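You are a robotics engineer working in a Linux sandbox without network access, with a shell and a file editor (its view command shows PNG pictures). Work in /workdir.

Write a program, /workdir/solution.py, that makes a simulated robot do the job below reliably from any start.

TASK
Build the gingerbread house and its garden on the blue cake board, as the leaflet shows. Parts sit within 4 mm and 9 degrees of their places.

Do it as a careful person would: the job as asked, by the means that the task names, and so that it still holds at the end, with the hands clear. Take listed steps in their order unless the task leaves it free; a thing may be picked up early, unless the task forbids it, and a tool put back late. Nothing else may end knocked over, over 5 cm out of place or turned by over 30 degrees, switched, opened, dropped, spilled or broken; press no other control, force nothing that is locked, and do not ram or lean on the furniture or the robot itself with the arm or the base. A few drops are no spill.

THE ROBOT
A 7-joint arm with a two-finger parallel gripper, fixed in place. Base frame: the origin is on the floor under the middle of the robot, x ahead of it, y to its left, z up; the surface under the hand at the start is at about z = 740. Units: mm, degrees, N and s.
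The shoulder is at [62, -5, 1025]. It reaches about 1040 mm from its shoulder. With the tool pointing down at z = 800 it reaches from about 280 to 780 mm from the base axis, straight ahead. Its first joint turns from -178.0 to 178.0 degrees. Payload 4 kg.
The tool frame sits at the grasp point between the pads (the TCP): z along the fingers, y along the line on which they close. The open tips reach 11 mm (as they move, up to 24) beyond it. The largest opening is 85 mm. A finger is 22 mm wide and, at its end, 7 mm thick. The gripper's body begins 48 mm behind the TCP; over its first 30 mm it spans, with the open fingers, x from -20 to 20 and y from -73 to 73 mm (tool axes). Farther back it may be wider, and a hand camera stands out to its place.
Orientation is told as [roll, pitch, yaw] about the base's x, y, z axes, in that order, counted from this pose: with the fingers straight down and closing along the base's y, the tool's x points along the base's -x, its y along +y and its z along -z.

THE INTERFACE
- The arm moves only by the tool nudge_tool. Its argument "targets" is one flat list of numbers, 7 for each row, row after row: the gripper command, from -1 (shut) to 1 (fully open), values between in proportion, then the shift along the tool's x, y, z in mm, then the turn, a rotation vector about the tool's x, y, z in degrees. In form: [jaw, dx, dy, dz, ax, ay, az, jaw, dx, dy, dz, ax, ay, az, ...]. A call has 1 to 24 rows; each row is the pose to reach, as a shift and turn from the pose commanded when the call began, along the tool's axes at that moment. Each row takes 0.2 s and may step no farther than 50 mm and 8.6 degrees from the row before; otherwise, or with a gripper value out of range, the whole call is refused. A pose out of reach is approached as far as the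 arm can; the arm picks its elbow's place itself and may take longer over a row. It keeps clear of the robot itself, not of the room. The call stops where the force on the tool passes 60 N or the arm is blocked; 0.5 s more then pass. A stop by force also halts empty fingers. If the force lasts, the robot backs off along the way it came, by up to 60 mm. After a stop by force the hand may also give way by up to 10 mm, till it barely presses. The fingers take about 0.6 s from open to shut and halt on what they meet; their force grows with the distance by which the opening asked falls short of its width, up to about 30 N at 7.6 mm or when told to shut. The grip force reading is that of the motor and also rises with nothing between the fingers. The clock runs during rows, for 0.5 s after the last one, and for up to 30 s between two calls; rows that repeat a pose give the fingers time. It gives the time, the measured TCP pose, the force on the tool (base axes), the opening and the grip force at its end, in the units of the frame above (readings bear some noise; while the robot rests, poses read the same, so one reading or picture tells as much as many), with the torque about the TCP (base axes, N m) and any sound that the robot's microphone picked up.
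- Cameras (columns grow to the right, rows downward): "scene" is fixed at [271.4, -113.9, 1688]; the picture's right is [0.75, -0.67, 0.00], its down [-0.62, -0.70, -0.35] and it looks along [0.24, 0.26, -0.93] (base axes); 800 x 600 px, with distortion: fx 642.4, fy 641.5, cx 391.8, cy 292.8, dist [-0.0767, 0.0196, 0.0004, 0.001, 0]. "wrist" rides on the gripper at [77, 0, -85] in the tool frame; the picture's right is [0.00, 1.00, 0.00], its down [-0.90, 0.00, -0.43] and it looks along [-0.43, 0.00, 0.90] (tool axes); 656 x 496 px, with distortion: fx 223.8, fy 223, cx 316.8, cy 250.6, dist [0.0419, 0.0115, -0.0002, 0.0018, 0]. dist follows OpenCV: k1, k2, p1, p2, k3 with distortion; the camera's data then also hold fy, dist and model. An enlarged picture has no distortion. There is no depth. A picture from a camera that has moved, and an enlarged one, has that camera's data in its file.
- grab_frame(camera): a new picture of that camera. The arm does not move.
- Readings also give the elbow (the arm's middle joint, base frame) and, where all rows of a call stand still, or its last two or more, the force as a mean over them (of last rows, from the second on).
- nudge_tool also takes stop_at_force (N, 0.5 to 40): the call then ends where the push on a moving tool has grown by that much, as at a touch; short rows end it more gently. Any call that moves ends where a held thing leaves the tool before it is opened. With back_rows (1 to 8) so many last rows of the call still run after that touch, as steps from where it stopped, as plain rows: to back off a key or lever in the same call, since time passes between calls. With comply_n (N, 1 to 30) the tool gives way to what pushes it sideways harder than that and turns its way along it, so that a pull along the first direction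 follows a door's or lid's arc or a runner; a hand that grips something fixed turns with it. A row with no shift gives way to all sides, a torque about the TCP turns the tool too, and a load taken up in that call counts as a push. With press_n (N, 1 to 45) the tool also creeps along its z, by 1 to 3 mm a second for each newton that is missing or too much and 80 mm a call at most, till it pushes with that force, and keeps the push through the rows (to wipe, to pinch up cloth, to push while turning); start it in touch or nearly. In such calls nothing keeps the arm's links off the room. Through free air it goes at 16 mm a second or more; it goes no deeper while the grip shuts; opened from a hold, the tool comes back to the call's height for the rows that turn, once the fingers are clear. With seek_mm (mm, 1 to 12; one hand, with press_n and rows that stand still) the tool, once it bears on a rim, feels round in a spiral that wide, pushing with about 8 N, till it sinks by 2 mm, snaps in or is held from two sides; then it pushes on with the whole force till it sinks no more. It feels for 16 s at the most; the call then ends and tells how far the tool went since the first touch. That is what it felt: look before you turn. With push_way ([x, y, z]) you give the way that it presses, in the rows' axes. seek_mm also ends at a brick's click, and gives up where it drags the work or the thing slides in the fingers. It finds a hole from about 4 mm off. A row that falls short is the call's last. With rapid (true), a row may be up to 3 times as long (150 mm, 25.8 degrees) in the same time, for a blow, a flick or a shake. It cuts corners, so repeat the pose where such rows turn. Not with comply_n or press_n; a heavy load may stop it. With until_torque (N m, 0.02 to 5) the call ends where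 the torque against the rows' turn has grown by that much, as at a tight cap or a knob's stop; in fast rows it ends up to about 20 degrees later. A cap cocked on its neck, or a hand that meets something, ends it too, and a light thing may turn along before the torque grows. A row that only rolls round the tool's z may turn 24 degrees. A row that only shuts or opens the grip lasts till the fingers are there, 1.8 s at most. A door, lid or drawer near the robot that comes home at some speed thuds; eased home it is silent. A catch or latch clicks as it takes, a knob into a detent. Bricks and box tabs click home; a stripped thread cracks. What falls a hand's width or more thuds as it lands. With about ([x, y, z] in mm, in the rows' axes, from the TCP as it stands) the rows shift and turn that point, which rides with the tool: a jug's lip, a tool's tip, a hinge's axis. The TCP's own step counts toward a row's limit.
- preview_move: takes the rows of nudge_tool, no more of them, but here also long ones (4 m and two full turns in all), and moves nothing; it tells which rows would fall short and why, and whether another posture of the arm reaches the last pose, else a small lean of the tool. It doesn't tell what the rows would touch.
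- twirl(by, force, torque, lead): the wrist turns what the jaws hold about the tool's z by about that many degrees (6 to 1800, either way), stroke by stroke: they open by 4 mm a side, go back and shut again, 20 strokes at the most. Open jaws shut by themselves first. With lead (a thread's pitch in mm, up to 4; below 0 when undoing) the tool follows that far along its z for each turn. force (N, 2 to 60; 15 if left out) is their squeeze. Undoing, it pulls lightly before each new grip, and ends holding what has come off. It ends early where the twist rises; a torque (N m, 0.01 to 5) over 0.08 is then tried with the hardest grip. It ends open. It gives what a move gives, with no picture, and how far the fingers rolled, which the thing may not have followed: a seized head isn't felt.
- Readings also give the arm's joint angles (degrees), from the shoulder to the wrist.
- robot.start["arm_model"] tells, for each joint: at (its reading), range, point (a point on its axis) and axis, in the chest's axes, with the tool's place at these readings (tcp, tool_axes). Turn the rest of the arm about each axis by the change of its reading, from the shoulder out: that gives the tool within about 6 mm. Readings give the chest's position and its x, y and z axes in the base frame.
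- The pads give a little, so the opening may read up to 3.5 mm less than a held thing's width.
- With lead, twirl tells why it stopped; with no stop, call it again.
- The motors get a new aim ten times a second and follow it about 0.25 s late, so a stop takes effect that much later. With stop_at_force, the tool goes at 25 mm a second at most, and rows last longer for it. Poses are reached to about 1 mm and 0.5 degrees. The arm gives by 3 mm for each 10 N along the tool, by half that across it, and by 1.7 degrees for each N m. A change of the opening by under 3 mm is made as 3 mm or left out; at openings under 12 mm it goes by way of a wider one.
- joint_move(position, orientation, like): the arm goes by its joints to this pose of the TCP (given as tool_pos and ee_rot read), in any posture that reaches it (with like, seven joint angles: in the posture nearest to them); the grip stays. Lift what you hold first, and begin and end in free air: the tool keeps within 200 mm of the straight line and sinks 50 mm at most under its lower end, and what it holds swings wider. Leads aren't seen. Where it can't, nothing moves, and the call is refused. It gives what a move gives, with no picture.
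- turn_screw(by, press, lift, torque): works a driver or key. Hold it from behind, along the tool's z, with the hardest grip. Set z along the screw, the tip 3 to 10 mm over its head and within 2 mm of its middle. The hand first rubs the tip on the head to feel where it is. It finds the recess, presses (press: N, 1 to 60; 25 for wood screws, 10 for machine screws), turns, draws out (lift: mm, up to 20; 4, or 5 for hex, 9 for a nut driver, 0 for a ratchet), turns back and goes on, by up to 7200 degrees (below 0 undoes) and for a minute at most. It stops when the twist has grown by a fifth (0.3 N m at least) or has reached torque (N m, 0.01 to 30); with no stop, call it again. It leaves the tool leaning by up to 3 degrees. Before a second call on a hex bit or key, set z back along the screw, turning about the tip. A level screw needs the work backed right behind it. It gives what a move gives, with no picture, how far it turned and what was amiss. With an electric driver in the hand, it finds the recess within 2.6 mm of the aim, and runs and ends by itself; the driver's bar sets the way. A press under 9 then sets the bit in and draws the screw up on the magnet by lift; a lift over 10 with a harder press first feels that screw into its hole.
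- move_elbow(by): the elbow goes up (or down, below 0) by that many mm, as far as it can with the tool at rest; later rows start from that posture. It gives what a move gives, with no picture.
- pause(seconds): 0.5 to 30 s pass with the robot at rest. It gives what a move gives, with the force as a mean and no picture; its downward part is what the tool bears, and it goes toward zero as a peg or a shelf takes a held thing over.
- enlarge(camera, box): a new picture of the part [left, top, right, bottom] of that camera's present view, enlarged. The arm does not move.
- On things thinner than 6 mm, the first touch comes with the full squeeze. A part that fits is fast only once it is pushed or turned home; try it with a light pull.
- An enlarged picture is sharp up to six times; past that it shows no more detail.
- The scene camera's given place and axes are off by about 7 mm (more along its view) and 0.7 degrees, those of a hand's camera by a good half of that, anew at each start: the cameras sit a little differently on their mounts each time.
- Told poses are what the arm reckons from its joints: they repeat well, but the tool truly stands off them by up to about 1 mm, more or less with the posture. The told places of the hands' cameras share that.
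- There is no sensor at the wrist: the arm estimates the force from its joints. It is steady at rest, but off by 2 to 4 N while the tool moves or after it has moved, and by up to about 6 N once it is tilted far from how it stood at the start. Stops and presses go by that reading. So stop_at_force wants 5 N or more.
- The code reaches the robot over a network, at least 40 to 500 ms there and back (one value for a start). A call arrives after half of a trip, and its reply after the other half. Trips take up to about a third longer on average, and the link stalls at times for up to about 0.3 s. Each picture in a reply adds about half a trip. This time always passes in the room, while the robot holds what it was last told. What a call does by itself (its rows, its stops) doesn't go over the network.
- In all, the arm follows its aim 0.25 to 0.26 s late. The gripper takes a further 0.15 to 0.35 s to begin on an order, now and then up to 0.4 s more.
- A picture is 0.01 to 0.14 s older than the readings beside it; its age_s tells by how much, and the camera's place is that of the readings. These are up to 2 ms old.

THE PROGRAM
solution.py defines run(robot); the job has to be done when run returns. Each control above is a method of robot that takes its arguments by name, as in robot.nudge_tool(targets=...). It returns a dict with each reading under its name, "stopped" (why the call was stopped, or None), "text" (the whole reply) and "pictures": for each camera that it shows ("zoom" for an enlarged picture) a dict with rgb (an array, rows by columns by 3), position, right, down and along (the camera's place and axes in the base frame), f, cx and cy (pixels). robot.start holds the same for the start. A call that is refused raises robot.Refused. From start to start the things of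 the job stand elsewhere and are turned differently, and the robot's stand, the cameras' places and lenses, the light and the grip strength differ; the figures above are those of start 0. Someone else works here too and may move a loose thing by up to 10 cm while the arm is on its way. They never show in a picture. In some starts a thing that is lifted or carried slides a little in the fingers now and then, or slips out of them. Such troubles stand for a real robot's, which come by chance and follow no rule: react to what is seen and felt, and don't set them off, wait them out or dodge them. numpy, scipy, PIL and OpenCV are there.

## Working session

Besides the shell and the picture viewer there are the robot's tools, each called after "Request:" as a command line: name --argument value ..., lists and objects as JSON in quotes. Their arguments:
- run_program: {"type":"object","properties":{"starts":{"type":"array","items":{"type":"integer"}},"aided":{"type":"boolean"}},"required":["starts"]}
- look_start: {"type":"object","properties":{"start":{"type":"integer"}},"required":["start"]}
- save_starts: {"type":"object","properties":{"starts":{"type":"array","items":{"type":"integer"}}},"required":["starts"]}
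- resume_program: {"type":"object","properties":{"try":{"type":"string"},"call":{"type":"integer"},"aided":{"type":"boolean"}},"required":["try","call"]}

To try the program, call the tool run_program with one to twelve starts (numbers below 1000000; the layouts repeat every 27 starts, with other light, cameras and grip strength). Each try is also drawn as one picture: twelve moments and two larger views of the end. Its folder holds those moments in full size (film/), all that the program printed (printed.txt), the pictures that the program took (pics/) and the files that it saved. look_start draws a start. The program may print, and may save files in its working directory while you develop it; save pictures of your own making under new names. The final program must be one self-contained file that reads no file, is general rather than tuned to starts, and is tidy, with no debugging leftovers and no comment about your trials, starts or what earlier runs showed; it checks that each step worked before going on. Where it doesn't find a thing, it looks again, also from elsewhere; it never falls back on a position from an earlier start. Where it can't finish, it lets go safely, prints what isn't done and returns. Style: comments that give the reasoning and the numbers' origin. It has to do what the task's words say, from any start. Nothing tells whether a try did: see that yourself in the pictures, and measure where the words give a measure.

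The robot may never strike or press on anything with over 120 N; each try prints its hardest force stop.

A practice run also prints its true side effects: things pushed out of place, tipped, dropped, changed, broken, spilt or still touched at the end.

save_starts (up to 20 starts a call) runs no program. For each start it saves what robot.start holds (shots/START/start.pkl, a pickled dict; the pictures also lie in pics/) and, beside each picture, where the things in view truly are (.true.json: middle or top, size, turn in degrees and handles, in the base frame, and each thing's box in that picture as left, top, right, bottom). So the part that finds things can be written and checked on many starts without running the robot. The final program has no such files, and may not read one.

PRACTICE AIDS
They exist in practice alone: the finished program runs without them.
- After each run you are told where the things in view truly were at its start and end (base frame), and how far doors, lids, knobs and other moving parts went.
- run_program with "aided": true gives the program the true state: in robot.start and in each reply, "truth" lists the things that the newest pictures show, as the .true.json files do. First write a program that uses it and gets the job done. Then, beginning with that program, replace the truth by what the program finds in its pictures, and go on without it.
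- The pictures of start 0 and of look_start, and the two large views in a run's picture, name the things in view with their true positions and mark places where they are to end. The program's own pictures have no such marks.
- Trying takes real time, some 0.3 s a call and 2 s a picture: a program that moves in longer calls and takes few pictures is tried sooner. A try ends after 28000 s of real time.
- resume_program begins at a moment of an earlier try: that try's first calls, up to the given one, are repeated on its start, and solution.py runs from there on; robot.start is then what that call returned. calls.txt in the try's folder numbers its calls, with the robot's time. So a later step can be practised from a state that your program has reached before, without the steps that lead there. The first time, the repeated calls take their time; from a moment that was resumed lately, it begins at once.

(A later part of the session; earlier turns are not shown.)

```bash
cd /workdir; cat src/a_geom.py src/b_models.py
```

```text
import copy
import itertools
from functools import lru_cache

import cv2
import numpy as np
from scipy.spatial.transform import Rotation

# ------------------------------------------------------------------ poses
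# A pose is a 4 x 4 matrix; lengths are in mm and angles in degrees.

X, Y, Z = np.eye(3)


def pose(at=(0, 0, 0), x=0, y=0, z=0):
    """The pose at a point, turned about z, then its own y, then its own x."""
    T = np.eye(4)
    T[:3, :3] = Rotation.from_euler("ZYX", [z, y, x], degrees=True).as_matrix()
    T[:3, 3] = at
    return T


def twist(v):
    """The pose of a shift v[:3] and a rotation vector v[3:]."""
    T = np.eye(4)
    T[:3, :3] = Rotation.from_rotvec(v[3:], degrees=True).as_matrix()
    T[:3, 3] = v[:3]
    return T


def untwist(T):
    return np.r_[T[:3, 3], Rotation.from_matrix(T[:3, :3]).as_rotvec(degrees=True)]


def inv(T):
    return np.linalg.inv(T)


def apply(T, points):
    """Points carried by one pose, or by each of a stack of poses."""
    moved = np.asarray(points, float) @ np.swapaxes(T[..., :3, :3], -1, -2)
    return moved + (T[:3, 3] if T.ndim == 2 else T[..., None, :3, 3])


def shifted(T, by):
    T = T.copy()
    T[..., :3, 3] += by
    return T


def unit(v):
    return v / np.linalg.norm(v, axis=-1, keepdims=True).clip(1e-9)


def angle(a, b):
    return np.degrees(np.arccos(np.clip(np.sum(unit(a) * unit(b), -1), -1, 1)))


def apart(A, B):
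    """The distance and the turn between two poses."""
    v = untwist(inv(A) @ B)
    return np.linalg.norm(v[:3]), np.linalg.norm(v[3:])


def heading(T):
    return np.degrees(np.arctan2(T[1, 0], T[0, 0]))


def between(A, B, share):
    """The pose so far along the straight line and the shortest turn from A to B."""
    return A @ twist(untwist(inv(A) @ B) * share)


# ------------------------------------------------------------------ solids

class Shape:
    """An outline in x-z, drawn out to y = +-half, or spun round z if half is None.

    It gives signed distances (for clearance and for what hides what) and the
    edges that a camera would see (for fitting to pictures).
    """

    def __init__(self, outline, half, colour, at=None):
        P = np.array(outline, float)
        if np.sum(P[:, 0] * np.roll(P[:, 1], -1) - P[:, 1] * np.roll(P[:, 0], -1)) < 0:
            P = P[::-1]
        self.outline, self.half, self.colour = P, half, colour
        self.T = np.eye(4) if at is None else at
        self.back = inv(self.T)
        (x0, z0), (x1, z1) = P.min(0), P.max(0)
        self.low = np.array([-x1, -x1, z0] if half is None else [x0, -half, z0])
        self.high = np.array([x1, x1 if half is None else half, z1])
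        self.corners = apply(self.T, list(itertools.product(*zip(self.low, self.high))))
        self.sides = np.roll(P, -1, 0) - P
        self.normals = unit(self.sides[:, ::-1] * [1, -1])
        self.cell = max(0.2, np.ptp(P, axis=0).max() / 500)
        self._field = None
        self._sample_edges(max(1.5, np.ptp(P, axis=0).max() / 70))

    def moved(self, T):
        other = copy.copy(self)
        other.T, other.back, other.corners = T @ self.T, inv(T @ self.T), apply(T, self.corners)
        return other

    def _sample_edges(self, step):
        P, N = self.outline, self.normals
        counts = np.maximum(1, np.round(np.linalg.norm(self.sides, axis=1) / step)).astype(int)
        side = np.repeat(np.arange(len(P)), counts)
        share = np.concatenate([(np.arange(n) + 0.5) / n for n in counts])
        self.rim, self.rim_normals = P[side] + self.sides[side] * share[:, None], N[side]
        sharp = np.sum(N * np.roll(N, 1, 0), 1) < 0.9

        def lift(v, y=0.0):
            return np.c_[v[:, 0], np.full(len(v), y), v[:, 1]]

        # Each entry: points, tangents, the normals of the two faces that meet
        # there, and whether they meet sharply enough to show as a crease.
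        edges = []
        if self.half is None:
            for i in np.flatnonzero(sharp & (P[:, 0] > 0.5)):
                n = max(12, int(2 * np.pi * P[i, 0] / step))
                R = Rotation.from_euler("z", np.arange(n)[:, None] * 2 * np.pi / n)
                p, a, b = lift(np.array([P[i], N[i - 1], N[i]]))
                edges.append((R.apply(p), R.apply(Y), R.apply(a), R.apply(b), np.ones(n, bool)))
        else:
            n = len(side)
            for s in (-1, 1):
                edges.append((lift(self.rim, s * self.half), lift(unit(self.sides[side])),
                              lift(N[side]), np.tile(s * Y, (n, 1)), np.ones(n, bool)))
            n = max(2, int(2 * self.half / step))
            for y in ((np.arange(n) + 0.5) / n * 2 - 1) * (self.half - 0.5):
                edges.append((lift(P, y), np.tile(Y, (len(P), 1)), lift(np.roll(N, 1, 0)), lift(N), sharp))
        self.edges = [np.concatenate(c) for c in zip(*edges)]

    def _flat_distance(self, u):
        """Signed distance to the outline, from a raster with a 3 mm margin."""
        origin = self.outline.min(0) - 3
        if self._field is None:
            outline = self.outline
            if self.half is None:
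                outline = np.where((outline[:, :1] < 0.01) & (X[:2] > 0), -10.0, outline)
            w, h = ((np.ptp(self.outline, axis=0) + 6) / self.cell).astype(int) + 1
            mask = np.zeros((h, w), np.uint8)
            cv2.fillPoly(mask, [np.round((outline - origin) / self.cell * 16).astype(np.int32)], 1, shift=4)
            outside, inside = (cv2.distanceTransform(m, cv2.DIST_L2, 5) for m in (1 - mask, mask))
            self._field = (outside - np.maximum(inside - 1, 0)) * self.cell
        g = (u - origin) / self.cell
        k = np.clip(np.round(g), 0, np.array(self._field.shape[::-1]) - 1).astype(int)
        beyond = np.maximum(np.linalg.norm(g - k, axis=-1) - 1, 0) * self.cell
        return self._field[k[..., 1], k[..., 0]] + beyond

    def local_distance(self, p):
        if self.half is None:
            return self._flat_distance(np.stack([np.hypot(p[..., 0], p[..., 1]), p[..., 2]], -1))
        a, b = self._flat_distance(p[..., ::2]), np.abs(p[..., 1]) - self.half
        return np.where((a > 0) & (b > 0), np.hypot(a, b), np.maximum(a, b))

    def hides(self, points, eye, depth):
        """Whether the line from each point to the eye goes over depth into the shape."""
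        p = apply(self.back, points)
        d = apply(self.back, eye) - p
        length = np.linalg.norm(d, axis=1)
        d = d / length[:, None] + 1e-9
        grow = max(0.0, -depth)
        a, b = (self.low - grow - p) / d, (self.high + grow - p) / d
        near, far = np.minimum(a, b).max(1).clip(0.5), np.minimum(np.maximum(a, b).min(1), length)
        hidden = far > near
        i = np.flatnonzero(hidden)
        if len(i):
            n = int(np.clip((far - near)[i].max() / 1.5, 6, 40))
            s = near[i, None] + (far - near)[i, None] * (np.arange(n) + 0.5) / n
            hidden[i] = self.local_distance(p[i, None] + s[..., None] * d[i, None]).min(1) < -depth
        return hidden

    def contour(self, eye):
        """Edge points facing the eye, their outward normals across the line of
        sight, and which of them lie on the silhouette; all in the body's frame."""
        e = apply(self.back, eye)
        p, m, rim = self._straight_edges(e)
        if self.half is None:
            q, n = self._round_edges(e)
            p, m, rim = np.r_[p, q], np.r_[m, n], np.r_[rim, np.ones(len(q), bool)]
        return apply(self.T, p), m @ self.T[:3, :3].T, rim

    def _straight_edges(self, e):
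        if not self.edges:
            return np.zeros((0, 3)), np.zeros((0, 3)), np.zeros(0, bool)
        p, t, a, b, sharp = self.edges
        ray = unit(e - p)
        fa, fb = np.sum(a * ray, 1), np.sum(b * ray, 1)
        rim = fa * fb < 0
        m = np.cross(t, ray)
        # A crease beside a face seen at a grazing angle can't be told from the
        # silhouette next to it, and an edge seen end on has no direction.
        keep = (rim | (sharp & (np.minimum(fa, fb) > 0.12))) & (np.linalg.norm(m, axis=1) > 0.2)
        m = unit(m) * np.where(np.sum(m * (a + b), 1) < 0, -1, 1)[:, None]
        return p[keep], m[keep], rim[keep]

    def _round_edges(self, e):
        (r, z), (nr, nz) = self.rim.T, self.rim_normals.T
        c = (nr * r - nz * (e[2] - z)) / (nr * np.hypot(e[0], e[1]) + 1e-9)
        ok = (np.abs(c) < 1) & (r > 0.3)
        turn = np.arctan2(e[1], e[0]) + np.r_[np.arccos(c[ok]), -np.arccos(c[ok])]
        r, z, nr, nz = (np.tile(v[ok], 2) for v in (r, z, nr, nz))
        return (np.c_[r * np.cos(turn), r * np.sin(turn), z],
                np.c_[nr * np.cos(turn), nr * np.sin(turn), nz])

    def facets(self):
        """Flat polygons that together cover the shape from any side, in the body's frame."""
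        if self.half is None:
            rings = [[(r * c, r * s, z) for r, z in self.outline] for c, s in arc((0, 0), 1, 0, 180, 8)]
            return [apply(self.T, ring + [(-x, -y, z) for x, y, z in ring[::-1]]) for ring in rings]
        a, b = (apply(self.T, np.insert(self.outline, 1, y, 1)) for y in (-self.half, self.half))
        return [a, b, *np.stack([a, np.roll(a, 1, 0), np.roll(b, 1, 0), b], 1)]

    def skin(self, step):
        """Points all over the surface, about step apart, in the body's frame."""
        rim = np.concatenate([p + np.arange(0, 1, 1 / np.ceil(np.linalg.norm(d) / step + 1e-9))[:, None] * d
                              for p, d in zip(self.outline, self.sides)])
        rim = rim[np.sort(np.unique(np.round(rim / step * 2), axis=0, return_index=True)[1])]
        if self.half is None:
            points = [(r * np.cos(a), r * np.sin(a), z) for r, z in rim
                      for a in np.linspace(0, 2 * np.pi, int(2 * np.pi * r / step) + 3, endpoint=False)]
        else:
            ys = np.linspace(-self.half, self.half, int(2 * self.half / step) + 2)
            grid = np.mgrid[self.low[0] + step / 2:self.high[0]:step, self.low[2] + step / 2:self.high[2]:step]
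            grid = grid.reshape(2, -1).T
            face = grid[self._flat_distance(grid) < -step / 3]
            points = [(x, y, z) for x, z in rim for y in ys] + [(x, y, z) for x, z in face for y in ys[[0, -1]]]
        return apply(self.T, points)


class Ball(Shape):
    def __init__(self, radius, colour, at=None):
        super().__init__(arc((0, 0), radius, -90, 90, 16), None, colour, at)
        self.radius, self.edges = radius, []

    def _round_edges(self, e):
        way, lean = unit(e), self.radius / np.linalg.norm(e)
        u = unit(np.cross(way, [0.3, 0.5, 0.8]))
        a = np.linspace(0, 2 * np.pi, 48, endpoint=False)[:, None]
        n = lean * way + np.sqrt(1 - lean ** 2) * (np.cos(a) * u + np.sin(a) * np.cross(way, u))
        return self.radius * n, n


def arc(centre, radius, start, end, n):
    a = np.radians(np.linspace(start, end, n + 1))
    return list(np.array(centre) + radius * np.c_[np.cos(a), np.sin(a)])


def mirrored(right):
    """A whole outline from its right half, given from the bottom to the top."""
    return [tuple(p) for p in right] + [(-x, z) for x, z in right[::-1] if x > 1e-6]


def block(x0, x1, y0, y1, z0, z1, colour):
    return Shape([(x0, z0), (x1, z0), (x1, z1), (x0, z1)], (y1 - y0) / 2, colour, pose((0, (y0 + y1) / 2, 0)))


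class Solid:
    """A rigid set of shapes."""

    def __init__(self, shapes):
        self.shapes = shapes
        corners = np.concatenate([s.corners for s in shapes])
        self.low, self.high = corners.min(0), corners.max(0)
        self.middle = (self.low + self.high) / 2
        self.radius = np.linalg.norm(self.high - self.middle)

    def distance(self, points, cap):
        """Signed distance of points in the solid's frame, or cap where it is more."""
        d = np.full(points.shape[:-1], float(cap))
        near = np.all((points > self.low - cap) & (points < self.high + cap), -1)
        if near.any():
            p = points[near]
            best = np.full(len(p), float(cap))
            for s in self.shapes:
                i = np.all((p > s.corners.min(0) - cap) & (p < s.corners.max(0) + cap), 1)
                if i.any():
                    best[i] = np.minimum(best[i], s.local_distance(apply(s.back, p[i])))
            d[near] = best
        return d

    def hides(self, points, eye, depth):
        way = unit(eye - points)
        along = np.sum((self.middle - points) * way, 1).clip(0)
        miss = np.linalg.norm(points + way * along[:, None] - self.middle, axis=1)
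        i = np.flatnonzero(miss < self.radius + max(0, -depth))
        hidden = np.zeros(len(points), bool)
        for s in self.shapes if len(i) else []:
            hidden[i] |= s.hides(points[i], eye, depth)
        return hidden

    @lru_cache(maxsize=None)
    def skin(self, step):
        """Surface points and their colours."""
        sets = [s.skin(step) for s in self.shapes]
        points = np.concatenate(sets)
        colours = np.concatenate([np.full(len(p), s.colour) for p, s in zip(sets, self.shapes)])
        outer = self.distance(points, 1) > -0.8
        return points[outer], colours[outer]

    @lru_cache(maxsize=None)
    def patches(self, count):
        """So many points spread evenly over the surface, with their normals and colours."""
        points, colours = self.skin(max(1.0, self.radius / 40))
        chosen = np.random.default_rng(0).permutation(len(points))[:count]
        points = points[chosen]
        slope = [self.distance(points + 0.6 * way, 3) - self.distance(points - 0.6 * way, 3) for way in (X, Y, Z)]
        return points, unit(np.transpose(slope)), colours[chosen]


def joined(things):
    """One solid made of several (solid, pose) pairs."""
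    return Solid([s.moved(T) for solid, T in things for s in solid.shapes])
from a_geom import *  # DEV

# ------------------------------------------------------------------ the hand

PAD = 7.0          # a finger's thickness at its end
LINK = 57.1        # the length of the links on which a finger swings


def tip(opening):
    """How far the finger tips reach past the TCP: 11 mm when open, 24 when shut."""
    return 0.94 * np.sqrt(LINK ** 2 - (opening / 2 - 5.2) ** 2) - 29.6


def link(a, b, radius):
    """The outline of a bar with round ends."""
    way = np.degrees(np.arctan2(b[1] - a[1], b[0] - a[0]))
    return arc(a, radius, way + 90, way + 270, 4) + arc(b, radius, way - 90, way + 90, 4)


@lru_cache(maxsize=None)
def fingers(opening):
    """Both fingers with their four-bar linkages, in the tool frame."""
    y, z = opening / 2, tip(opening)
    swing = 33.4 - np.degrees(np.arcsin((y - 5.2) / LINK))
    knee = arc((30.6, -83.1), 31.8, swing, swing, 1)[0]
    pad = [(-11, z - 37.5), (11, z - 37.5), *arc((7, z - 4), 4, 0, 90, 3), *arc((-7, z - 4), 4, 90, 180, 3)]
    back = [(y + 5, z - 5), (y + 13, z - 5), (y + 15, z - 36), (y + 27, z - 45), (y + 25, z - 56), (y + 5, z - 46)]
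    bars = ((back, 7.5), (link((y + 7.8, z - 44.4), (12.7, -76.6), 6.5), 18.5),
            (link((y + 25.7, z - 50.9), knee, 6.5), 13.5), (link(knee, (30.6, -83.1), 8), 13.5))
    shapes = []
    for side in (-1, 1):
        shapes.append(Shape(pad, PAD / 2, None, pose((0, side * (y + PAD / 2), 0))))
        shapes += [Shape(outline, half, None, pose(z=90 * side)) for outline, half in bars]
    return Solid(shapes)


# The gripper's base, the wrist, the hand camera and the module behind it.
WRIST = Solid([
    Shape([(0, -66), (20, -66), (39, -80), (39, -145), (48, -150), (48, -330), (0, -330)], None, None),
    block(35, 103, -20, 20, -125, -76, None),
    block(35, 80, -48, 48, -175, -140, None),
])
WRIST_LENGTH = 310     # from the TCP to the middle of the wrist


@lru_cache(maxsize=None)
def hand_points(opening):
    return np.r_[fingers(opening).skin(5)[0], WRIST.skin(12)[0]]


# ------------------------------------------------------------------ the kit
# Sizes are those of the kit's parts. A plate's frame is at the middle of its foot,
# with z up and y through its thickness.

THICK = 7.0
TABLE_TOP = 740.0


def plate(right, colour="ginger"):
    return Solid([Shape(mirrored(right), THICK / 2, colour)])


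def rails(at, half, colour):
    """Two chamfered rails that leave 0.6 mm on each side of a plate."""
    profile = [(4.1, 0), (7.65, 0), (7.65, 9.5), (5.55, 9.5), (4.1, 7.7)]
    return [Shape(profile, half, colour, at @ pose(z=turn)) for turn in (90, -90)]


def stops(at, x):
    """The two blocks that close a slot's ends."""
    profile = [(x, 0), (x + 2.4, 0), (x + 2.4, 7.2), (x + 1.9, 7.7), (x + 0.5, 7.7), (x, 7.2)]
    return [Shape(profile, 7.6, "white", at @ pose(z=turn)) for turn in (0, 180)]


def socket(at, colour):
    return [Shape([(2.8, 0), (7.9, 0), (6.55, 14.8), (4.0, 14.8), (2.8, 11)], None, colour, at)]


# Places on the board: its frame is at the middle of its top, y from the garden to the house.
HOUSE = pose((0, 52.6, 0))
FRONT, BACK = (HOUSE @ pose((0, y, 0)) for y in (-39.4, 39.4))
WALLS = [HOUSE @ pose((x, 0, 0), z=90) for x in (-44.5, 44.5)]
TREE = pose((-89.1, -32.4, 0))
FIGURE_SLOT = pose((83.0, -30.4, 0))
FENCE_SLOTS = [pose((x, -99.1, 0)) for x in (-72.9, 72.9)]
SOCKETS = [pose((x, -58.7, 0)) for x in (-24.3, 24.3)]

BOARD_THICK = 13.0
BOARD = Solid([block(-130, 130, -117.5, 117.5, -BOARD_THICK, 0, "blue")] + sum(
    [rails(at, 33.3, "white") + stops(at, 53.1) for at in (FRONT, BACK)]
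    + [rails(at, 25, "white") for at in WALLS]
    + [rails(TREE @ pose((x, 0, 0)), 10.5, "white") for x in (-18.8, 18.8)] + [stops(TREE, 30.6)]
    + [rails(FIGURE_SLOT, 19, "white") + stops(FIGURE_SLOT, 20.5)]
    + [rails(at, 32.3, "white") + stops(at, 33.6) for at in FENCE_SLOTS]
    + [socket(at, "white") for at in SOCKETS], []))

# The two holders: frames at the middle of their tops, x along their length.
HOLDER_THICK = 10.0
HOLDER_SLAB = block(-162.5, 162.5, -67.5, 67.5, -HOLDER_THICK, 0, "wood")
SLOTS = [pose((45 * k, 0, 0), z=90) for k in range(-3, 4)]
FENCE_RESTS = [pose((x, 0, 0), z=90) for x in (-140, -98)]
ROOF_RESTS = [pose((x, 0, 0)) for x in (-35, 57)]
STICK_RESTS = [pose((135, y, 0)) for y in (-46, 46)]
SLOTTED = Solid([HOLDER_SLAB] + sum([rails(at, 32, "wood") for at in SLOTS], []))
FLAT = Solid([HOLDER_SLAB] + sum([rails(at, 30, "wood") for at in FENCE_RESTS]
                                 + [socket(at, "wood") for at in STICK_RESTS], []))

# The leaflet is an A3 card that leans back by 27 degrees; its frame is at the middle
# of its lower edge, y away from the reader.
CARD = Shape([(-210, 0), (210, 0), (210, 297), (-210, 297)], 0.5, "white", pose(x=-27))
LEAFLET = Solid([CARD])
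LEAFLET_ROOM = Solid([Shape([(-3, 0), (195, 0), (140, 272), (130, 272)], 218, None, pose(z=90))])

GABLE = [(50.1, 0), (50.1, 48.4), (59.3, 55.0), (66.5, 64.3), (62.9, 66.9), (57.3, 61.2), (0, 106)]
TIERS = [(29.1, 0), (29.1, 11.8), (19.9, 28.4), (24.3, 28.4), (15.3, 47.6), (18.6, 47.6)]
PITCH = 38.0       # of the gables' slopes
STICK = 56.5       # from the middle of a lollipop's head to the end of its stick

WINDOW = plate(GABLE)
DOOR = plate(arc((0, 34.2), 13.1, 90, 0, 6) + [(13.1, 0)] + GABLE)
SIDE = plate([(34.5, 0), (34.5, 62)])
FORKED = plate(TIERS + [(9.8, 66), (6.1, 66), (4.25, 62), (4.25, 34.5), (0, 34.5)], "green")
POINTED = plate([(0, 35.7), (4.25, 35.7), (4.25, 4), (6.1, 0)] + TIERS + [(0.3, 86)], "green")
FIGURE = plate([(0, 19), (5, 0), (18.9, 0), (18.9, 11), (11.1, 29), (11.1, 36.3)] + arc((20.3, 41.2), 4.8, -90, 90, 6)
               + [(5, 47.5)] + arc((0, 56.8), 10.6, -50, 90, 8))
FENCE = plate([(32.1, 0), (32.1, 26.4), (24.1, 33.2), (16, 26.4), (8, 33.2), (0, 26.4)])
ROOF = Solid([block(-34.6, 34.6, -54, 54, 0, THICK, "ginger"),
              Shape([(0, 7), (8.9, 7), (8.7, 19), (7.4, 22.5), (4.5, 25.3), (0, 25.3)], None, "red")])
CHIMNEY = Solid([Shape(mirrored([(0, 12.3), (15.9, 0), (15.9, 33.3)]), 10.9, "ginger"),
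                 block(-16.2, 16.2, -11.2, 11.2, 33.3, 36.5, "white")])


def lollipop(colour):
    """Its frame is at the middle of the head, with the stick along -z."""
    return Solid([Ball(11, colour), Shape([(0, -STICK), (2, -STICK), (2, -10), (0, -10)], None, "white")])
```

```bash
cd /workdir; cat src/c_vision.py src/d_arm.py
```

```text
from b_models import *  # DEV

# ------------------------------------------------------------------ pictures

# Colours as ranges of u = log(red / green) and v = log(green / blue), which
# hardly change with shade. They hold once the camera's cast is taken out.
COLOURS = {
    "ginger": ((0.38, 0.90), (0.33, 3.0)),
    "green": ((-3.0, -0.20), (0.28, 3.0)),
    "blue": ((-0.50, -0.09), (-0.35, 0.0)),
    "white": ((-0.09, 0.13), (-0.10, 0.22)),
    "wood": ((0.10, 0.37), (0.19, 0.75)),
    "red": ((0.85, 3.0), (-0.60, 0.45)),
    "yellow": ((0.05, 0.45), (0.90, 5.0)),
}
BLUE_CHROMA = np.array([-0.20, -0.125])   # the board under neutral light


def within(value, low, high, soft=0.04):
    return np.clip(np.minimum(value - low, high - value) / (2 * soft) + 0.5, 0, 1)


def sample(image, uv):
    """The image at these pixel places, 0 outside it."""
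    flat = uv.reshape(-1, 2).astype(np.float32)
    padded = np.zeros((-(-max(len(flat), 1) // 1024) * 1024, 2), np.float32)
    padded[:len(flat)] = flat
    out = cv2.remap(image, padded.reshape(-1, 1024, 2), None, cv2.INTER_LINEAR)
    return out.reshape(-1, *image.shape[2:])[:len(flat)].reshape(uv.shape[:-1] + image.shape[2:])


def camera_pose(picture):
    T = np.eye(4)
    T[:3, :3] = Rotation.from_matrix(np.c_[picture["right"], picture["down"], picture["along"]]).as_matrix()
    T[:3, 3] = picture["position"]
    return T


class View:
    """An undistorted picture and the pose it was taken from.

    screens are the (solid, pose) pairs of the robot that may stand in its way;
    wobble is how far (mm) it may be shifted against other views.
    """

    def __init__(self, picture, T, cast=(0, 0), screens=(), wobble=0.3):
        self.rgb, self.f = picture["rgb"], picture["f"]
        self.centre = np.array([picture["cx"], picture["cy"]])
        self.size = np.array(self.rgb.shape[1::-1])
        self.T, self.cast, self.screens, self.wobble = T, cast, list(screens), wobble
        self._cache = {}

    @property
    def eye(self):
        return self.T[:3, 3]

    def project(self, points):
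        p = (points - self.eye) @ self.T[:3, :3]
        return self.f * p[..., :2] / p[..., 2:].clip(1) + self.centre

    def ray(self, uv):
        d = (np.asarray(uv) - self.centre) / self.f
        return np.concatenate([d, np.ones_like(d[..., :1])], -1) @ self.T[:3, :3].T

    def on_level(self, uv, z):
        ray = self.ray(uv)
        return self.eye + ray * (z - self.eye[2]) / ray[..., 2:]

    def scale(self, points):
        """Pixels per mm at these points."""
        return self.f / ((points - self.eye) @ self.T[:3, 2]).clip(1)

    def frames(self, points, margin=3):
        uv = self.project(points)
        return np.all((uv > margin) & (uv < self.size - 1 - margin), -1)

    def sees(self, points, others=()):
        """Which points are in the picture with neither the robot nor others before them."""
        seen = self.frames(points)
        for things, depth in ((self.screens, -1.0), (others, 0.3)):
            for solid, T in things:
                i = np.flatnonzero(seen)
                if len(i):
                    back = inv(T)
                    seen[i] = ~solid.hides(apply(back, points[i]), apply(back, self.eye), depth)
        return seen

    def _kept(self, key, make):
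        if key not in self._cache:
            self._cache[key] = make()
        return self._cache[key]

    def smooth(self, blur):
        return self._kept(blur, lambda: cv2.GaussianBlur(self.rgb.astype(np.float32), (0, 0), blur))

    def chroma(self):
        def make():
            log = np.log(self.smooth(1.0) + 6)
            return log[..., :2] - log[..., 1:] - np.float32(self.cast)
        return self._kept("chroma", make)

    def colour(self, name, blur=0):
        """How much each pixel is of this colour, 0 to 1."""
        def make():
            if blur:
                return cv2.GaussianBlur(self.colour(name), (0, 0), blur)
            (u, v), uv = COLOURS[name], self.chroma()
            share = within(uv[..., 0], *u) * within(uv[..., 1], *v)
            # The black fingers are as colourless as icing.
            return share * within(self.smooth(1.0)[..., 1], 50, 999, 15) if name == "white" else share
        return self._kept((name, blur), make)

    def cover(self, things, colour=None):
        """The pixels covered by these things, or by their shapes of one colour."""
        mask = np.zeros(self.rgb.shape[:2], np.uint8)
        for solid, T in things:
            for shape in solid.shapes:
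                if colour in (None, shape.colour):
                    drawn = [self.project(apply(T, facet)).clip(-9000, 9000) for facet in shape.facets()]
                    if shape.half is None:
                        drawn = [cv2.convexHull(np.concatenate(drawn).astype(np.float32))]
                    for polygon in drawn:
                        cv2.fillPoly(mask, [np.round(polygon).astype(np.int32)], 1)
        return mask

    def forget(self):
        self._cache = {}


# ------------------------------------------------------------------ fitting a solid to pictures

class Edges:
    """The edges of a solid that a view should show, in the solid's frame."""

    def __init__(self, solid, T, view, others):
        eye = apply(inv(T), view.eye)
        found = [(s.colour, *s.contour(eye)) for s in solid.shapes if s.colour in COLOURS]
        colour = np.concatenate([np.full(len(p), c) for c, p, _, _ in found])
        p, m, rim = (np.concatenate(c) for c in list(zip(*found))[1:])
        # Both sides of an edge have to be in sight for it to be measured.
        seen = view.sees(apply(T, p + 0.15 * m), [(solid, T), *others])
        for side in (-0.8, 0.8):
            seen[seen] = view.sees(apply(T, p + side * m)[seen], others)
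        self.view, self.colour, self.p, self.m, self.rim = view, colour[seen], p[seen], m[seen], rim[seen]

    def measure(self, T, reach):
        """Scan across each edge and score every place where the picture has one."""
        view, n = self.view, len(self.p)
        p, m = apply(T, self.p), self.m @ T[:3, :3].T
        self.pixel = 1 / view.scale(p)
        step = np.maximum(reach / 9, 0.8 * self.pixel)
        blur = float(np.clip(2 ** np.round(np.log2(np.median(step / self.pixel) * 0.7)), 0.5, 4))
        taps = np.arange(-13, 14)
        line = p[:, None] + (step[:, None] * taps)[..., None] * m[:, None]
        along = np.cross(m, unit(p - view.eye)) * np.maximum(self.pixel * 1.5, 0.35)[:, None]
        uv = np.stack([view.project(line + k * along[:, None]) for k in (-1, 0, 1)])
        rgb = sample(view.smooth(blur), uv).mean(0)
        inside = np.zeros((n, len(taps)), np.float32)
        for name in set(self.colour):
            i = self.colour == name
            inside[i] = sample(view.colour(name), uv[:, i]).mean(0)
        # A change of hue counts for more than one of brightness, which shadows also give.
        change = rgb[:, 2:] - rgb[:, :-2]
        level = rgb[:, 2:] + rgb[:, :-2] + 30
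        relative = 2 * change / level
        contrast = np.abs(relative.mean(2)) + 3 * relative.std(2)
        strength = np.linalg.norm(change, axis=2) + 3 * (relative.std(2) * level.mean(2))
        a, b, c = strength[:, 1:-3], strength[:, 2:-2], strength[:, 3:-1]
        peak = (b >= a) & (b > c) & view.frames(line, 1)[:, 3:-3]
        self.places = step[:, None] * (taps[3:-3] + (0.5 * (a - c) / (a - 2 * b + c - 1e-6)).clip(-0.5, 0.5))
        before = np.maximum(inside[:, :-6], inside[:, 1:-5])
        after = np.minimum(inside[:, 6:], inside[:, 5:-1])
        fitting = np.where(self.rim[:, None], (0.05 + before) * (1 - 0.65 * after), 0.4 * before * after)
        self.scores = peak * fitting * np.clip((contrast[:, 2:-2] - 0.03) / 0.15, 0, 1)

    def match(self, moved, spread):
        """For edges moved so far since the scan: the gap to the likeliest place, and its score."""
        gaps = self.places - moved[:, None]
        spread = np.maximum(spread, self.pixel)[:, None]
        best = np.argmax(self.scores / (1 + (gaps / spread) ** 2) ** 2, 1)
        rows = np.arange(len(best))
        return gaps[rows, best], self.scores[rows, best]


class Fit:
    """A pose found in pictures. quality is the share of the silhouette that lies on
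    edges of the right colour, count the number of edge points looked at, doubt the
    standard error along each axis, and mount the correction of the camera's pose."""

    def __init__(self, T, quality=0.0, count=0, doubt=None, mount=None):
        self.T, self.quality, self.count, self.doubt, self.mount = T, quality, count, doubt, mount


def levers(T, p, m):
    """How a small shift and turn in the frame T move the points p along m."""
    p, m = apply(inv(T), p), m @ T[:3, :3]
    return np.c_[m, np.radians(np.cross(p, m))]


def fit(solid, T, views, freedom, others=(), reach=4.0, pivot=None, mount=None):
    """Move a solid from T until its edges lie on those in the views.

    freedom gives how far it may be expected to shift and turn along the axes of
    pivot (by default its own). With mount, the same for the camera on its mount,
    which is then solved for as well. The scans narrow from reach to 0.8 mm.
    """
    grip = np.eye(4) if pivot is None else inv(T) @ pivot
    first = T @ grip
    spreads = [freedom, np.full(6, 1e-4) if mount is None else mount]
    spreads += [np.full(3, v.wobble if len(views) > 1 else 1e-4) for v in views]
    stiffness = 1 / np.concatenate(spreads).astype(float) ** 2
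    state = np.zeros(len(stiffness))
    reaches = [reach * 0.55 ** k for k in range(8) if reach * 0.55 ** k > 1.0] + [0.8, 0.8]
    edges = []
    for k, span in enumerate(reaches):
        # A camera that is off by a pose sees what a true one would of a solid moved the other way.
        seen = [v.T @ inv(shifted(twist(state[6:12]), state[12 + 3 * i:15 + 3 * i])) @ inv(v.T) @ T
                for i, v in enumerate(views)]
        if k in (0, len(reaches) - 3):
            edges = [Edges(solid, S, v, [(o, S @ inv(T) @ P) for o, P in others]) for S, v in zip(seen, views)]
        used = []
        for i, (e, S) in enumerate(zip(edges, seen)):
            if len(e.p) > 3:
                e.measure(S, span)
                p, m = apply(S, e.p), e.m @ S[:3, :3].T
                J = np.zeros((len(p), len(state)))
                J[:, :6], J[:, 6:12] = levers(S @ grip, p, m), -levers(e.view.T, p, m)
                J[:, 12 + 3 * i:15 + 3 * i] = J[:, 6:9]
                used.append((e, J))
        if not used:
            return Fit(T)
        step = np.zeros(len(state))
        for spread in span * np.array([0.8, 0.55, 0.4, 0.3]):
            H, g = np.diag(stiffness), -stiffness * state
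            for e, J in used:
                gap, score = e.match(J @ step, spread)
                # Neighbouring points share their errors, hence the floor of 0.4 mm.
                noise = 0.4 ** 2 + (1.5 * e.pixel) ** 2 + (0.5 * spread) ** 2
                w = score / noise / (1 + (gap / np.maximum(spread, e.pixel)) ** 2) ** 2
                H, g = H + (J.T * w) @ J, g + (J.T * w) @ (gap + J @ step)
            step = np.linalg.solve(H, g)
        T = T @ grip @ twist(step[:6]) @ inv(grip)
        state = state + step
        state[:6] = untwist(inv(first) @ T @ grip)
    hits = []
    for e, J in used:
        gap, score = e.match(J @ step, 0.3)
        hits.append(((np.abs(gap) < np.maximum(0.5, 1.2 * e.pixel)) & (score > 0.12))[e.rim])
    hits = np.concatenate(hits)
    return Fit(T, hits.mean() if len(hits) else 0.0, len(hits), np.sqrt(np.diag(np.linalg.inv(H))[:6]),
               twist(state[6:12]))


# ------------------------------------------------------------------ searching pictures for a solid

class Clues:
    """Where some views show each colour, apart from what known things account for."""

    def __init__(self, views, known=()):
        self.views, self.known, self.maps = views, known, {}

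    def map(self, view, colour, blur):
        """+1 where the view has the colour, -1 where it hasn't and 0 where that tells
        nothing, smoothed over blur mm at the height of the work."""
        key = (id(view), colour, blur)
        if key not in self.maps:
            scale = view.f / max(60, view.eye[2] - TABLE_TOP - 30)
            if blur:
                self.maps[key] = cv2.GaussianBlur(self.map(view, colour, 0), (0, 0), blur * scale)
            else:
                taken = view.cover(self.known, colour) | view.cover(view.screens)
                taken = cv2.dilate(taken, np.ones((int(2 * scale) * 2 + 1,) * 2, np.uint8))
                self.maps[key] = (2 * view.colour(colour) - 1) * (1 - taken)
        return self.maps[key]

    def spots(self, colour, points, blur, count):
        """Those of the points at which the views agree best on this colour."""
        votes = np.array([sample(self.map(v, colour, blur), v.project(points)) for v in self.views])
        total = votes.sum(0) / np.sqrt(np.abs(votes).sum(0) + 1)
        best = np.argsort(-total)[:count]
        return points[best[total[best] > 0]]

    def likeness(self, solid, poses, blur, count=160):
        """For each pose, how well the solid's colours would cover those of the views.
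        Each patch counts by the area that it turns to the camera."""
        points, normals, colours = solid.patches(count)
        total = np.zeros(len(poses))
        for first in range(0, len(poses), 4000):
            T = poses[first:first + 4000]
            for view in self.views:
                C = (inv(view.T) @ T).astype(np.float32)
                p = points.astype(np.float32) @ np.swapaxes(C[:, :3, :3], 1, 2) + C[:, None, :3, 3]
                uv = view.f * p[..., :2] / p[..., 2:].clip(1) + view.centre.astype(np.float32)
                way = -np.einsum("nji,nj->ni", C[:, :3, :3], unit(C[:, :3, 3]))
                facing = (way @ normals.T).clip(0)
                for colour in set(colours):
                    i = colours == colour
                    shown = sample(self.map(view, colour, blur), uv[:, i])
                    total[first:first + 4000] += np.sum(shown * facing[:, i], 1)
        return total / len(points)

    def hunt(self, solid, poses, spread, keep=5, count=160):
        """The likeliest few poses of a solid, climbing from the best of those given.

        spread tells how far the given ones lie apart: shifts along, and turns
        about, the base's axes. Steps and smoothing shrink together.
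        """
        if not len(poses):
            return []
        blur = max(1.0, 0.6 * spread[0])
        poses = distinct(solid, poses, self.likeness(solid, poses, blur, count), 4 * keep)
        random = np.random.default_rng(0)
        for share in (0.7, 0.5, 0.5, 0.3, 0.3, 0.15, 0.15):
            steps = random.normal(size=(len(poses), 40, 6)) * np.array(spread) * share
            steps[:, 0] = 0
            tries = np.repeat(poses[:, None], 40, 1)
            middles = apply(poses, [solid.middle])
            R = Rotation.from_rotvec(steps[..., 3:].reshape(-1, 3), degrees=True).as_matrix().reshape(-1, 40, 3, 3)
            tries[..., :3, :3] = R @ tries[..., :3, :3]
            tries[..., :3, 3] = middles + steps[..., :3] - tries[..., :3, :3] @ solid.middle
            scores = self.likeness(solid, tries.reshape(-1, 4, 4), max(1.0, blur * share), 3 * count).reshape(-1, 40)
            poses = tries[np.arange(len(poses)), scores.argmax(1)]
        return list(distinct(solid, poses, scores.max(1), keep))


def distinct(solid, poses, scores, count):
    """The best poses, without those that nearly repeat a better one."""
    poses = poses[np.argsort(-scores)[:3000]]
    marks = apply(poses, [solid.middle, solid.middle + solid.radius * Z, solid.middle + solid.radius * X])
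    chosen, free = [], np.ones(len(poses), bool)
    while free.any() and len(chosen) < count:
        chosen.append(free.argmax())
        free &= np.linalg.norm(marks - marks[chosen[-1]], axis=2).max(1) > 0.4 * solid.radius
    return poses[chosen]


def grid(centre, reach, step, levels):
    """Points step apart within reach of a centre, at each of the given heights."""
    xy = np.mgrid[-reach:reach:step, -reach:reach:step].reshape(2, -1).T
    xy = xy[np.linalg.norm(xy, axis=1) < reach] + centre[:2]
    return np.concatenate([np.c_[xy, np.full(len(xy), z)] for z in levels])


def spun(anchor, places, turn, stances=(np.eye(4),)):
    """All the poses with a solid's point anchor at one of the places: in each of the
    stances and at headings turn degrees apart."""
    turns = np.array([pose(z=yaw) @ S @ pose(-np.array(anchor)) for S in stances for yaw in np.arange(0, 360, turn)])
    poses = np.repeat(turns[None], len(places), 0)
    poses[..., :3, 3] += np.reshape(places, (-1, 1, 3))
    return poses.reshape(-1, 4, 4)
from c_vision import *  # DEV

# ------------------------------------------------------------------ the arm

DOWN = pose(y=180)     # the tool's axes when its told orientation is zero


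class Setback(Exception):
    """A step didn't go as planned; the job can go on after another look."""


class Chain:
    """The arm's kinematics, from the model that the robot gives at the start."""

    def __init__(self, start):
        model = start["arm_model"]
        chest = np.eye(4)
        chest[:3, :3], chest[:3, 3] = np.transpose(start["chest axes"]), start["chest position"]
        self.at = np.radians(model["at"])
        # Some room is kept to each limit, as the robot picks its elbow's place itself.
        self.low, self.high = (np.radians(model["range"]) + np.radians([8, -8])).T
        self.axes, self.points = unit(np.array(model["axis"]) @ chest[:3, :3].T), apply(chest, model["point"])
        self.tool = np.eye(4)
        self.tool[:3, :3] = Rotation.from_matrix(chest[:3, :3] @ np.transpose(model["tool_axes"])).as_matrix()
        self.tool[:3, 3] = apply(chest, model["tcp"])
        self.shoulder = np.r_[self.points[0, :2], self.points[1, 2]]
        self.crossers = np.array([np.cross(np.eye(3), axis) for axis in self.axes])

    def forward(self, q):
        """For rows of joint angles: the tool's poses, and each joint's axis and a point on it."""
        R, t = np.tile(np.eye(3), (len(q), 1, 1)), np.zeros((len(q), 3))
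        axes, points = np.empty((2, len(q), 7, 3))
        for j, K in enumerate(self.crossers):
            axes[:, j], points[:, j] = R @ self.axes[j], R @ self.points[j] + t
            turn = (q[:, j] - self.at[j])[:, None, None]
            R = R @ (np.eye(3) + np.sin(turn) * K + (1 - np.cos(turn)) * (K @ K))
            t = points[:, j] - R @ self.points[j]
        T = np.tile(np.eye(4), (len(q), 1, 1))
        T[:, :3, :3], T[:, :3, 3] = R @ self.tool[:3, :3], R @ self.tool[:3, 3] + t
        return T, axes, points

    def stretch(self, T):
        """How far beyond its comfortable range each pose takes the wrist: within 715 mm
        of the shoulder (the straight arm has 735) and 260 mm clear of the robot's axis."""
        wrist = T[..., :3, 3] - WRIST_LENGTH * T[..., :3, 2]
        return np.maximum(np.linalg.norm(wrist - self.shoulder, axis=-1) - 715,
                          260 - np.linalg.norm(wrist[..., :2], axis=-1))

    def solve(self, T):
        """Joint angles with the elbow up for each pose, and whether they reach it with
        the last joint 25 degrees or more from the end of its turn."""
        T = np.reshape(T, (-1, 4, 4))
        wrist = T[:, :3, 3] - WRIST_LENGTH * T[:, :3, 2] - self.shoulder
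        q = np.tile(np.radians([0, 35, 0, 75, 0, 70, 0]), (len(T), 1))
        q[:, 0] = np.arctan2(wrist[:, 1], wrist[:, 0])
        for k in range(30):
            F, axes, points = self.forward(q)
            if k == 0:
                D = np.swapaxes(F[:, :3, :3], 1, 2) @ T[:, :3, :3]
                q[:, 6] = -np.arctan2(D[:, 1, 0] - D[:, 0, 1], D[:, 0, 0] + D[:, 1, 1])
                continue
            # 300 mm of shift weigh as much as a radian of turn.
            turn = Rotation.from_matrix(T[:, :3, :3] @ np.swapaxes(F[:, :3, :3], 1, 2)).as_rotvec()
            error = np.c_[(T[:, :3, 3] - F[:, :3, 3]) / 300, turn][..., None]
            J = np.concatenate([np.cross(axes, F[:, None, :3, 3] - points) / 300, axes], 2)
            drift = np.zeros((len(T), 7, 1))
            drift[:, 2, 0] = -0.3 * q[:, 2] * (k < 22)
            Jt = np.swapaxes(J, 1, 2)
            step = (drift + J @ np.linalg.solve(Jt @ J + 1e-3 * np.eye(6), error - Jt @ drift))[..., 0]
            q += step * np.minimum(1, 0.4 / np.abs(step).max(1, keepdims=True).clip(1e-9))
            q[:, :6] = q[:, :6].clip(self.low[:6], self.high[:6])
            q[:, 6] = (q[:, 6] + np.pi) % (2 * np.pi) - np.pi
        reached = np.linalg.norm(error[..., 0], axis=1) * 300 < 1
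        return q, reached & (np.abs(q[:, 6]) < np.radians(150)) & (self.stretch(T) < 0)


class Arm:
    """The robot's controls, and what it last told of itself."""

    def __init__(self, robot):
        self.robot, self.chain = robot, Chain(robot.start)
        self.note(robot.start)
        self.asked = min(85.0, self.opening)
        self.lens = robot.start["pictures"]["wrist"]
        self.told_camera = inv(self.T) @ camera_pose(self.lens)
        self.mount, self.cast = np.eye(4), np.zeros(2)

    @property
    def camera(self):
        """The hand camera's true pose in the tool frame."""
        return self.told_camera @ self.mount

    def note(self, reply):
        roll, pitch, yaw = reply["ee_rot"]
        self.T = pose(reply["tool_pos"], roll, pitch, yaw) @ DOWN
        self.q = np.radians(reply["joint angles"])
        self.opening, self.squeeze = reply["opening"], reply["grasp_force"]
        self.stopped = reply.get("stopped")
        log("   arm", reply)  # DEV

    def send(self, poses, **options):
        """Rows count from the commanded pose. Taking them from the measured one instead
        also makes up for the steady error between the two."""
        rows = [[2 * self.asked / 85 - 1, *untwist(inv(self.T) @ T)] for T in poses]
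        self.note(self.robot.nudge_tool(targets=np.ravel(rows).tolist(), **options))

    def follow(self, path, stride=40, **options):
        """Go through the poses in straight lines, at most stride mm and 7.5 degrees a row."""
        poses = [self.T]
        for B in path:
            A = poses[-1]
            distance, turn = apart(A, B)
            rows = int(max(distance / stride, turn / 7.5)) + 1
            poses += [between(A, B, (k + 1) / rows) for k in range(rows)]
        # The first and last steps are halved, so as not to jolt what is held.
        poses[0] = between(poses[0], poses[1], 0.5)
        poses[-1:] = [between(poses[-2], poses[-1], 0.7), poses[-1], poses[-1]]
        for batch in np.array_split(poses, -(-len(poses) // 24)):
            self.send(batch, **options)
            if self.stopped:
                raise Setback(f"the arm was stopped: {self.stopped}")
            distance, turn = apart(self.T, batch[-1])
            if distance > 8 or turn > 1.5:
                raise Setback("the arm fell short of its aim")

    def settle(self, T):
        """Take out what is left of the error, as far as a few small moves can."""
        for _ in range(3):
            distance, turn = apart(self.T, T)
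            if distance < 0.2 and turn < 0.12:
                return
            self.follow([T], 10)

    def swing(self, T):
        """Go to a pose by the joints, ending with the elbow up. For free air only."""
        angles = Rotation.from_matrix((T @ DOWN)[:3, :3]).as_euler("xyz", degrees=True)
        like = np.degrees(self.chain.solve(T)[0][0])
        self.note(self.robot.joint_move(position=T[:3, 3].tolist(), orientation=angles.tolist(), like=like.tolist()))

    def jaw(self, opening):
        self.asked = float(np.clip(opening, 0, 85))
        self.send([self.T])

    def pinch(self, width):
        """Close on a thing of this width with about 3 N; False if it isn't what was expected.

        Gingerbread snaps under the 20 N that come once the opening asked is a millimetre
        under its width, so the ask creeps down in steps. Changes of under 3 mm aren't
        made as asked, so the fingers open again between steps.
        """
        for short in (0.1, 0.45, 0.6, 0.7, 0.8, 0.9):
            self.jaw(width - short)
            log("pinch", width, short, self.opening, self.squeeze)  # DEV
            if self.opening > width + 0.5 and self.squeeze > 1.5:
                return False
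            if self.squeeze > (2.5 if short < 0.85 else 1.0) and short > 0.2:
                return True
            self.jaw(width + 6)
        return False

    def look(self, points, margin=10):
        """An enlarged hand picture of the part of the view that holds these points."""
        lens = self.lens
        p = apply(inv(self.T @ self.camera), points)
        p = p[:, :2] / p[:, 2:].clip(20)
        p *= 1 + lens["dist"][0] * np.sum(p ** 2, 1, keepdims=True).clip(0, 3)
        uv = p * lens["f"] + (lens["cx"], lens["cy"])
        size = np.array(lens["rgb"].shape[1::-1])
        low, high = (uv.min(0) - margin).clip(0, size), (uv.max(0) + margin).clip(0, size)
        half = size / 2 * np.clip(((high - low) / size).max(), 1 / 5, 1)
        middle = ((low + high) / 2).clip(half, size - half)
        box = np.r_[middle - half, middle + half].round().astype(int)
        picture = self.robot.enlarge(camera="wrist", box=box.tolist())["pictures"]["zoom"]
        told = camera_pose(picture)
        hand = fingers(round(max(self.opening, 1)))
        view = View(picture, told @ self.mount, self.cast, [(hand, told @ inv(self.told_camera))])
        record(view, picture, self)  # DEV
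        return view
```

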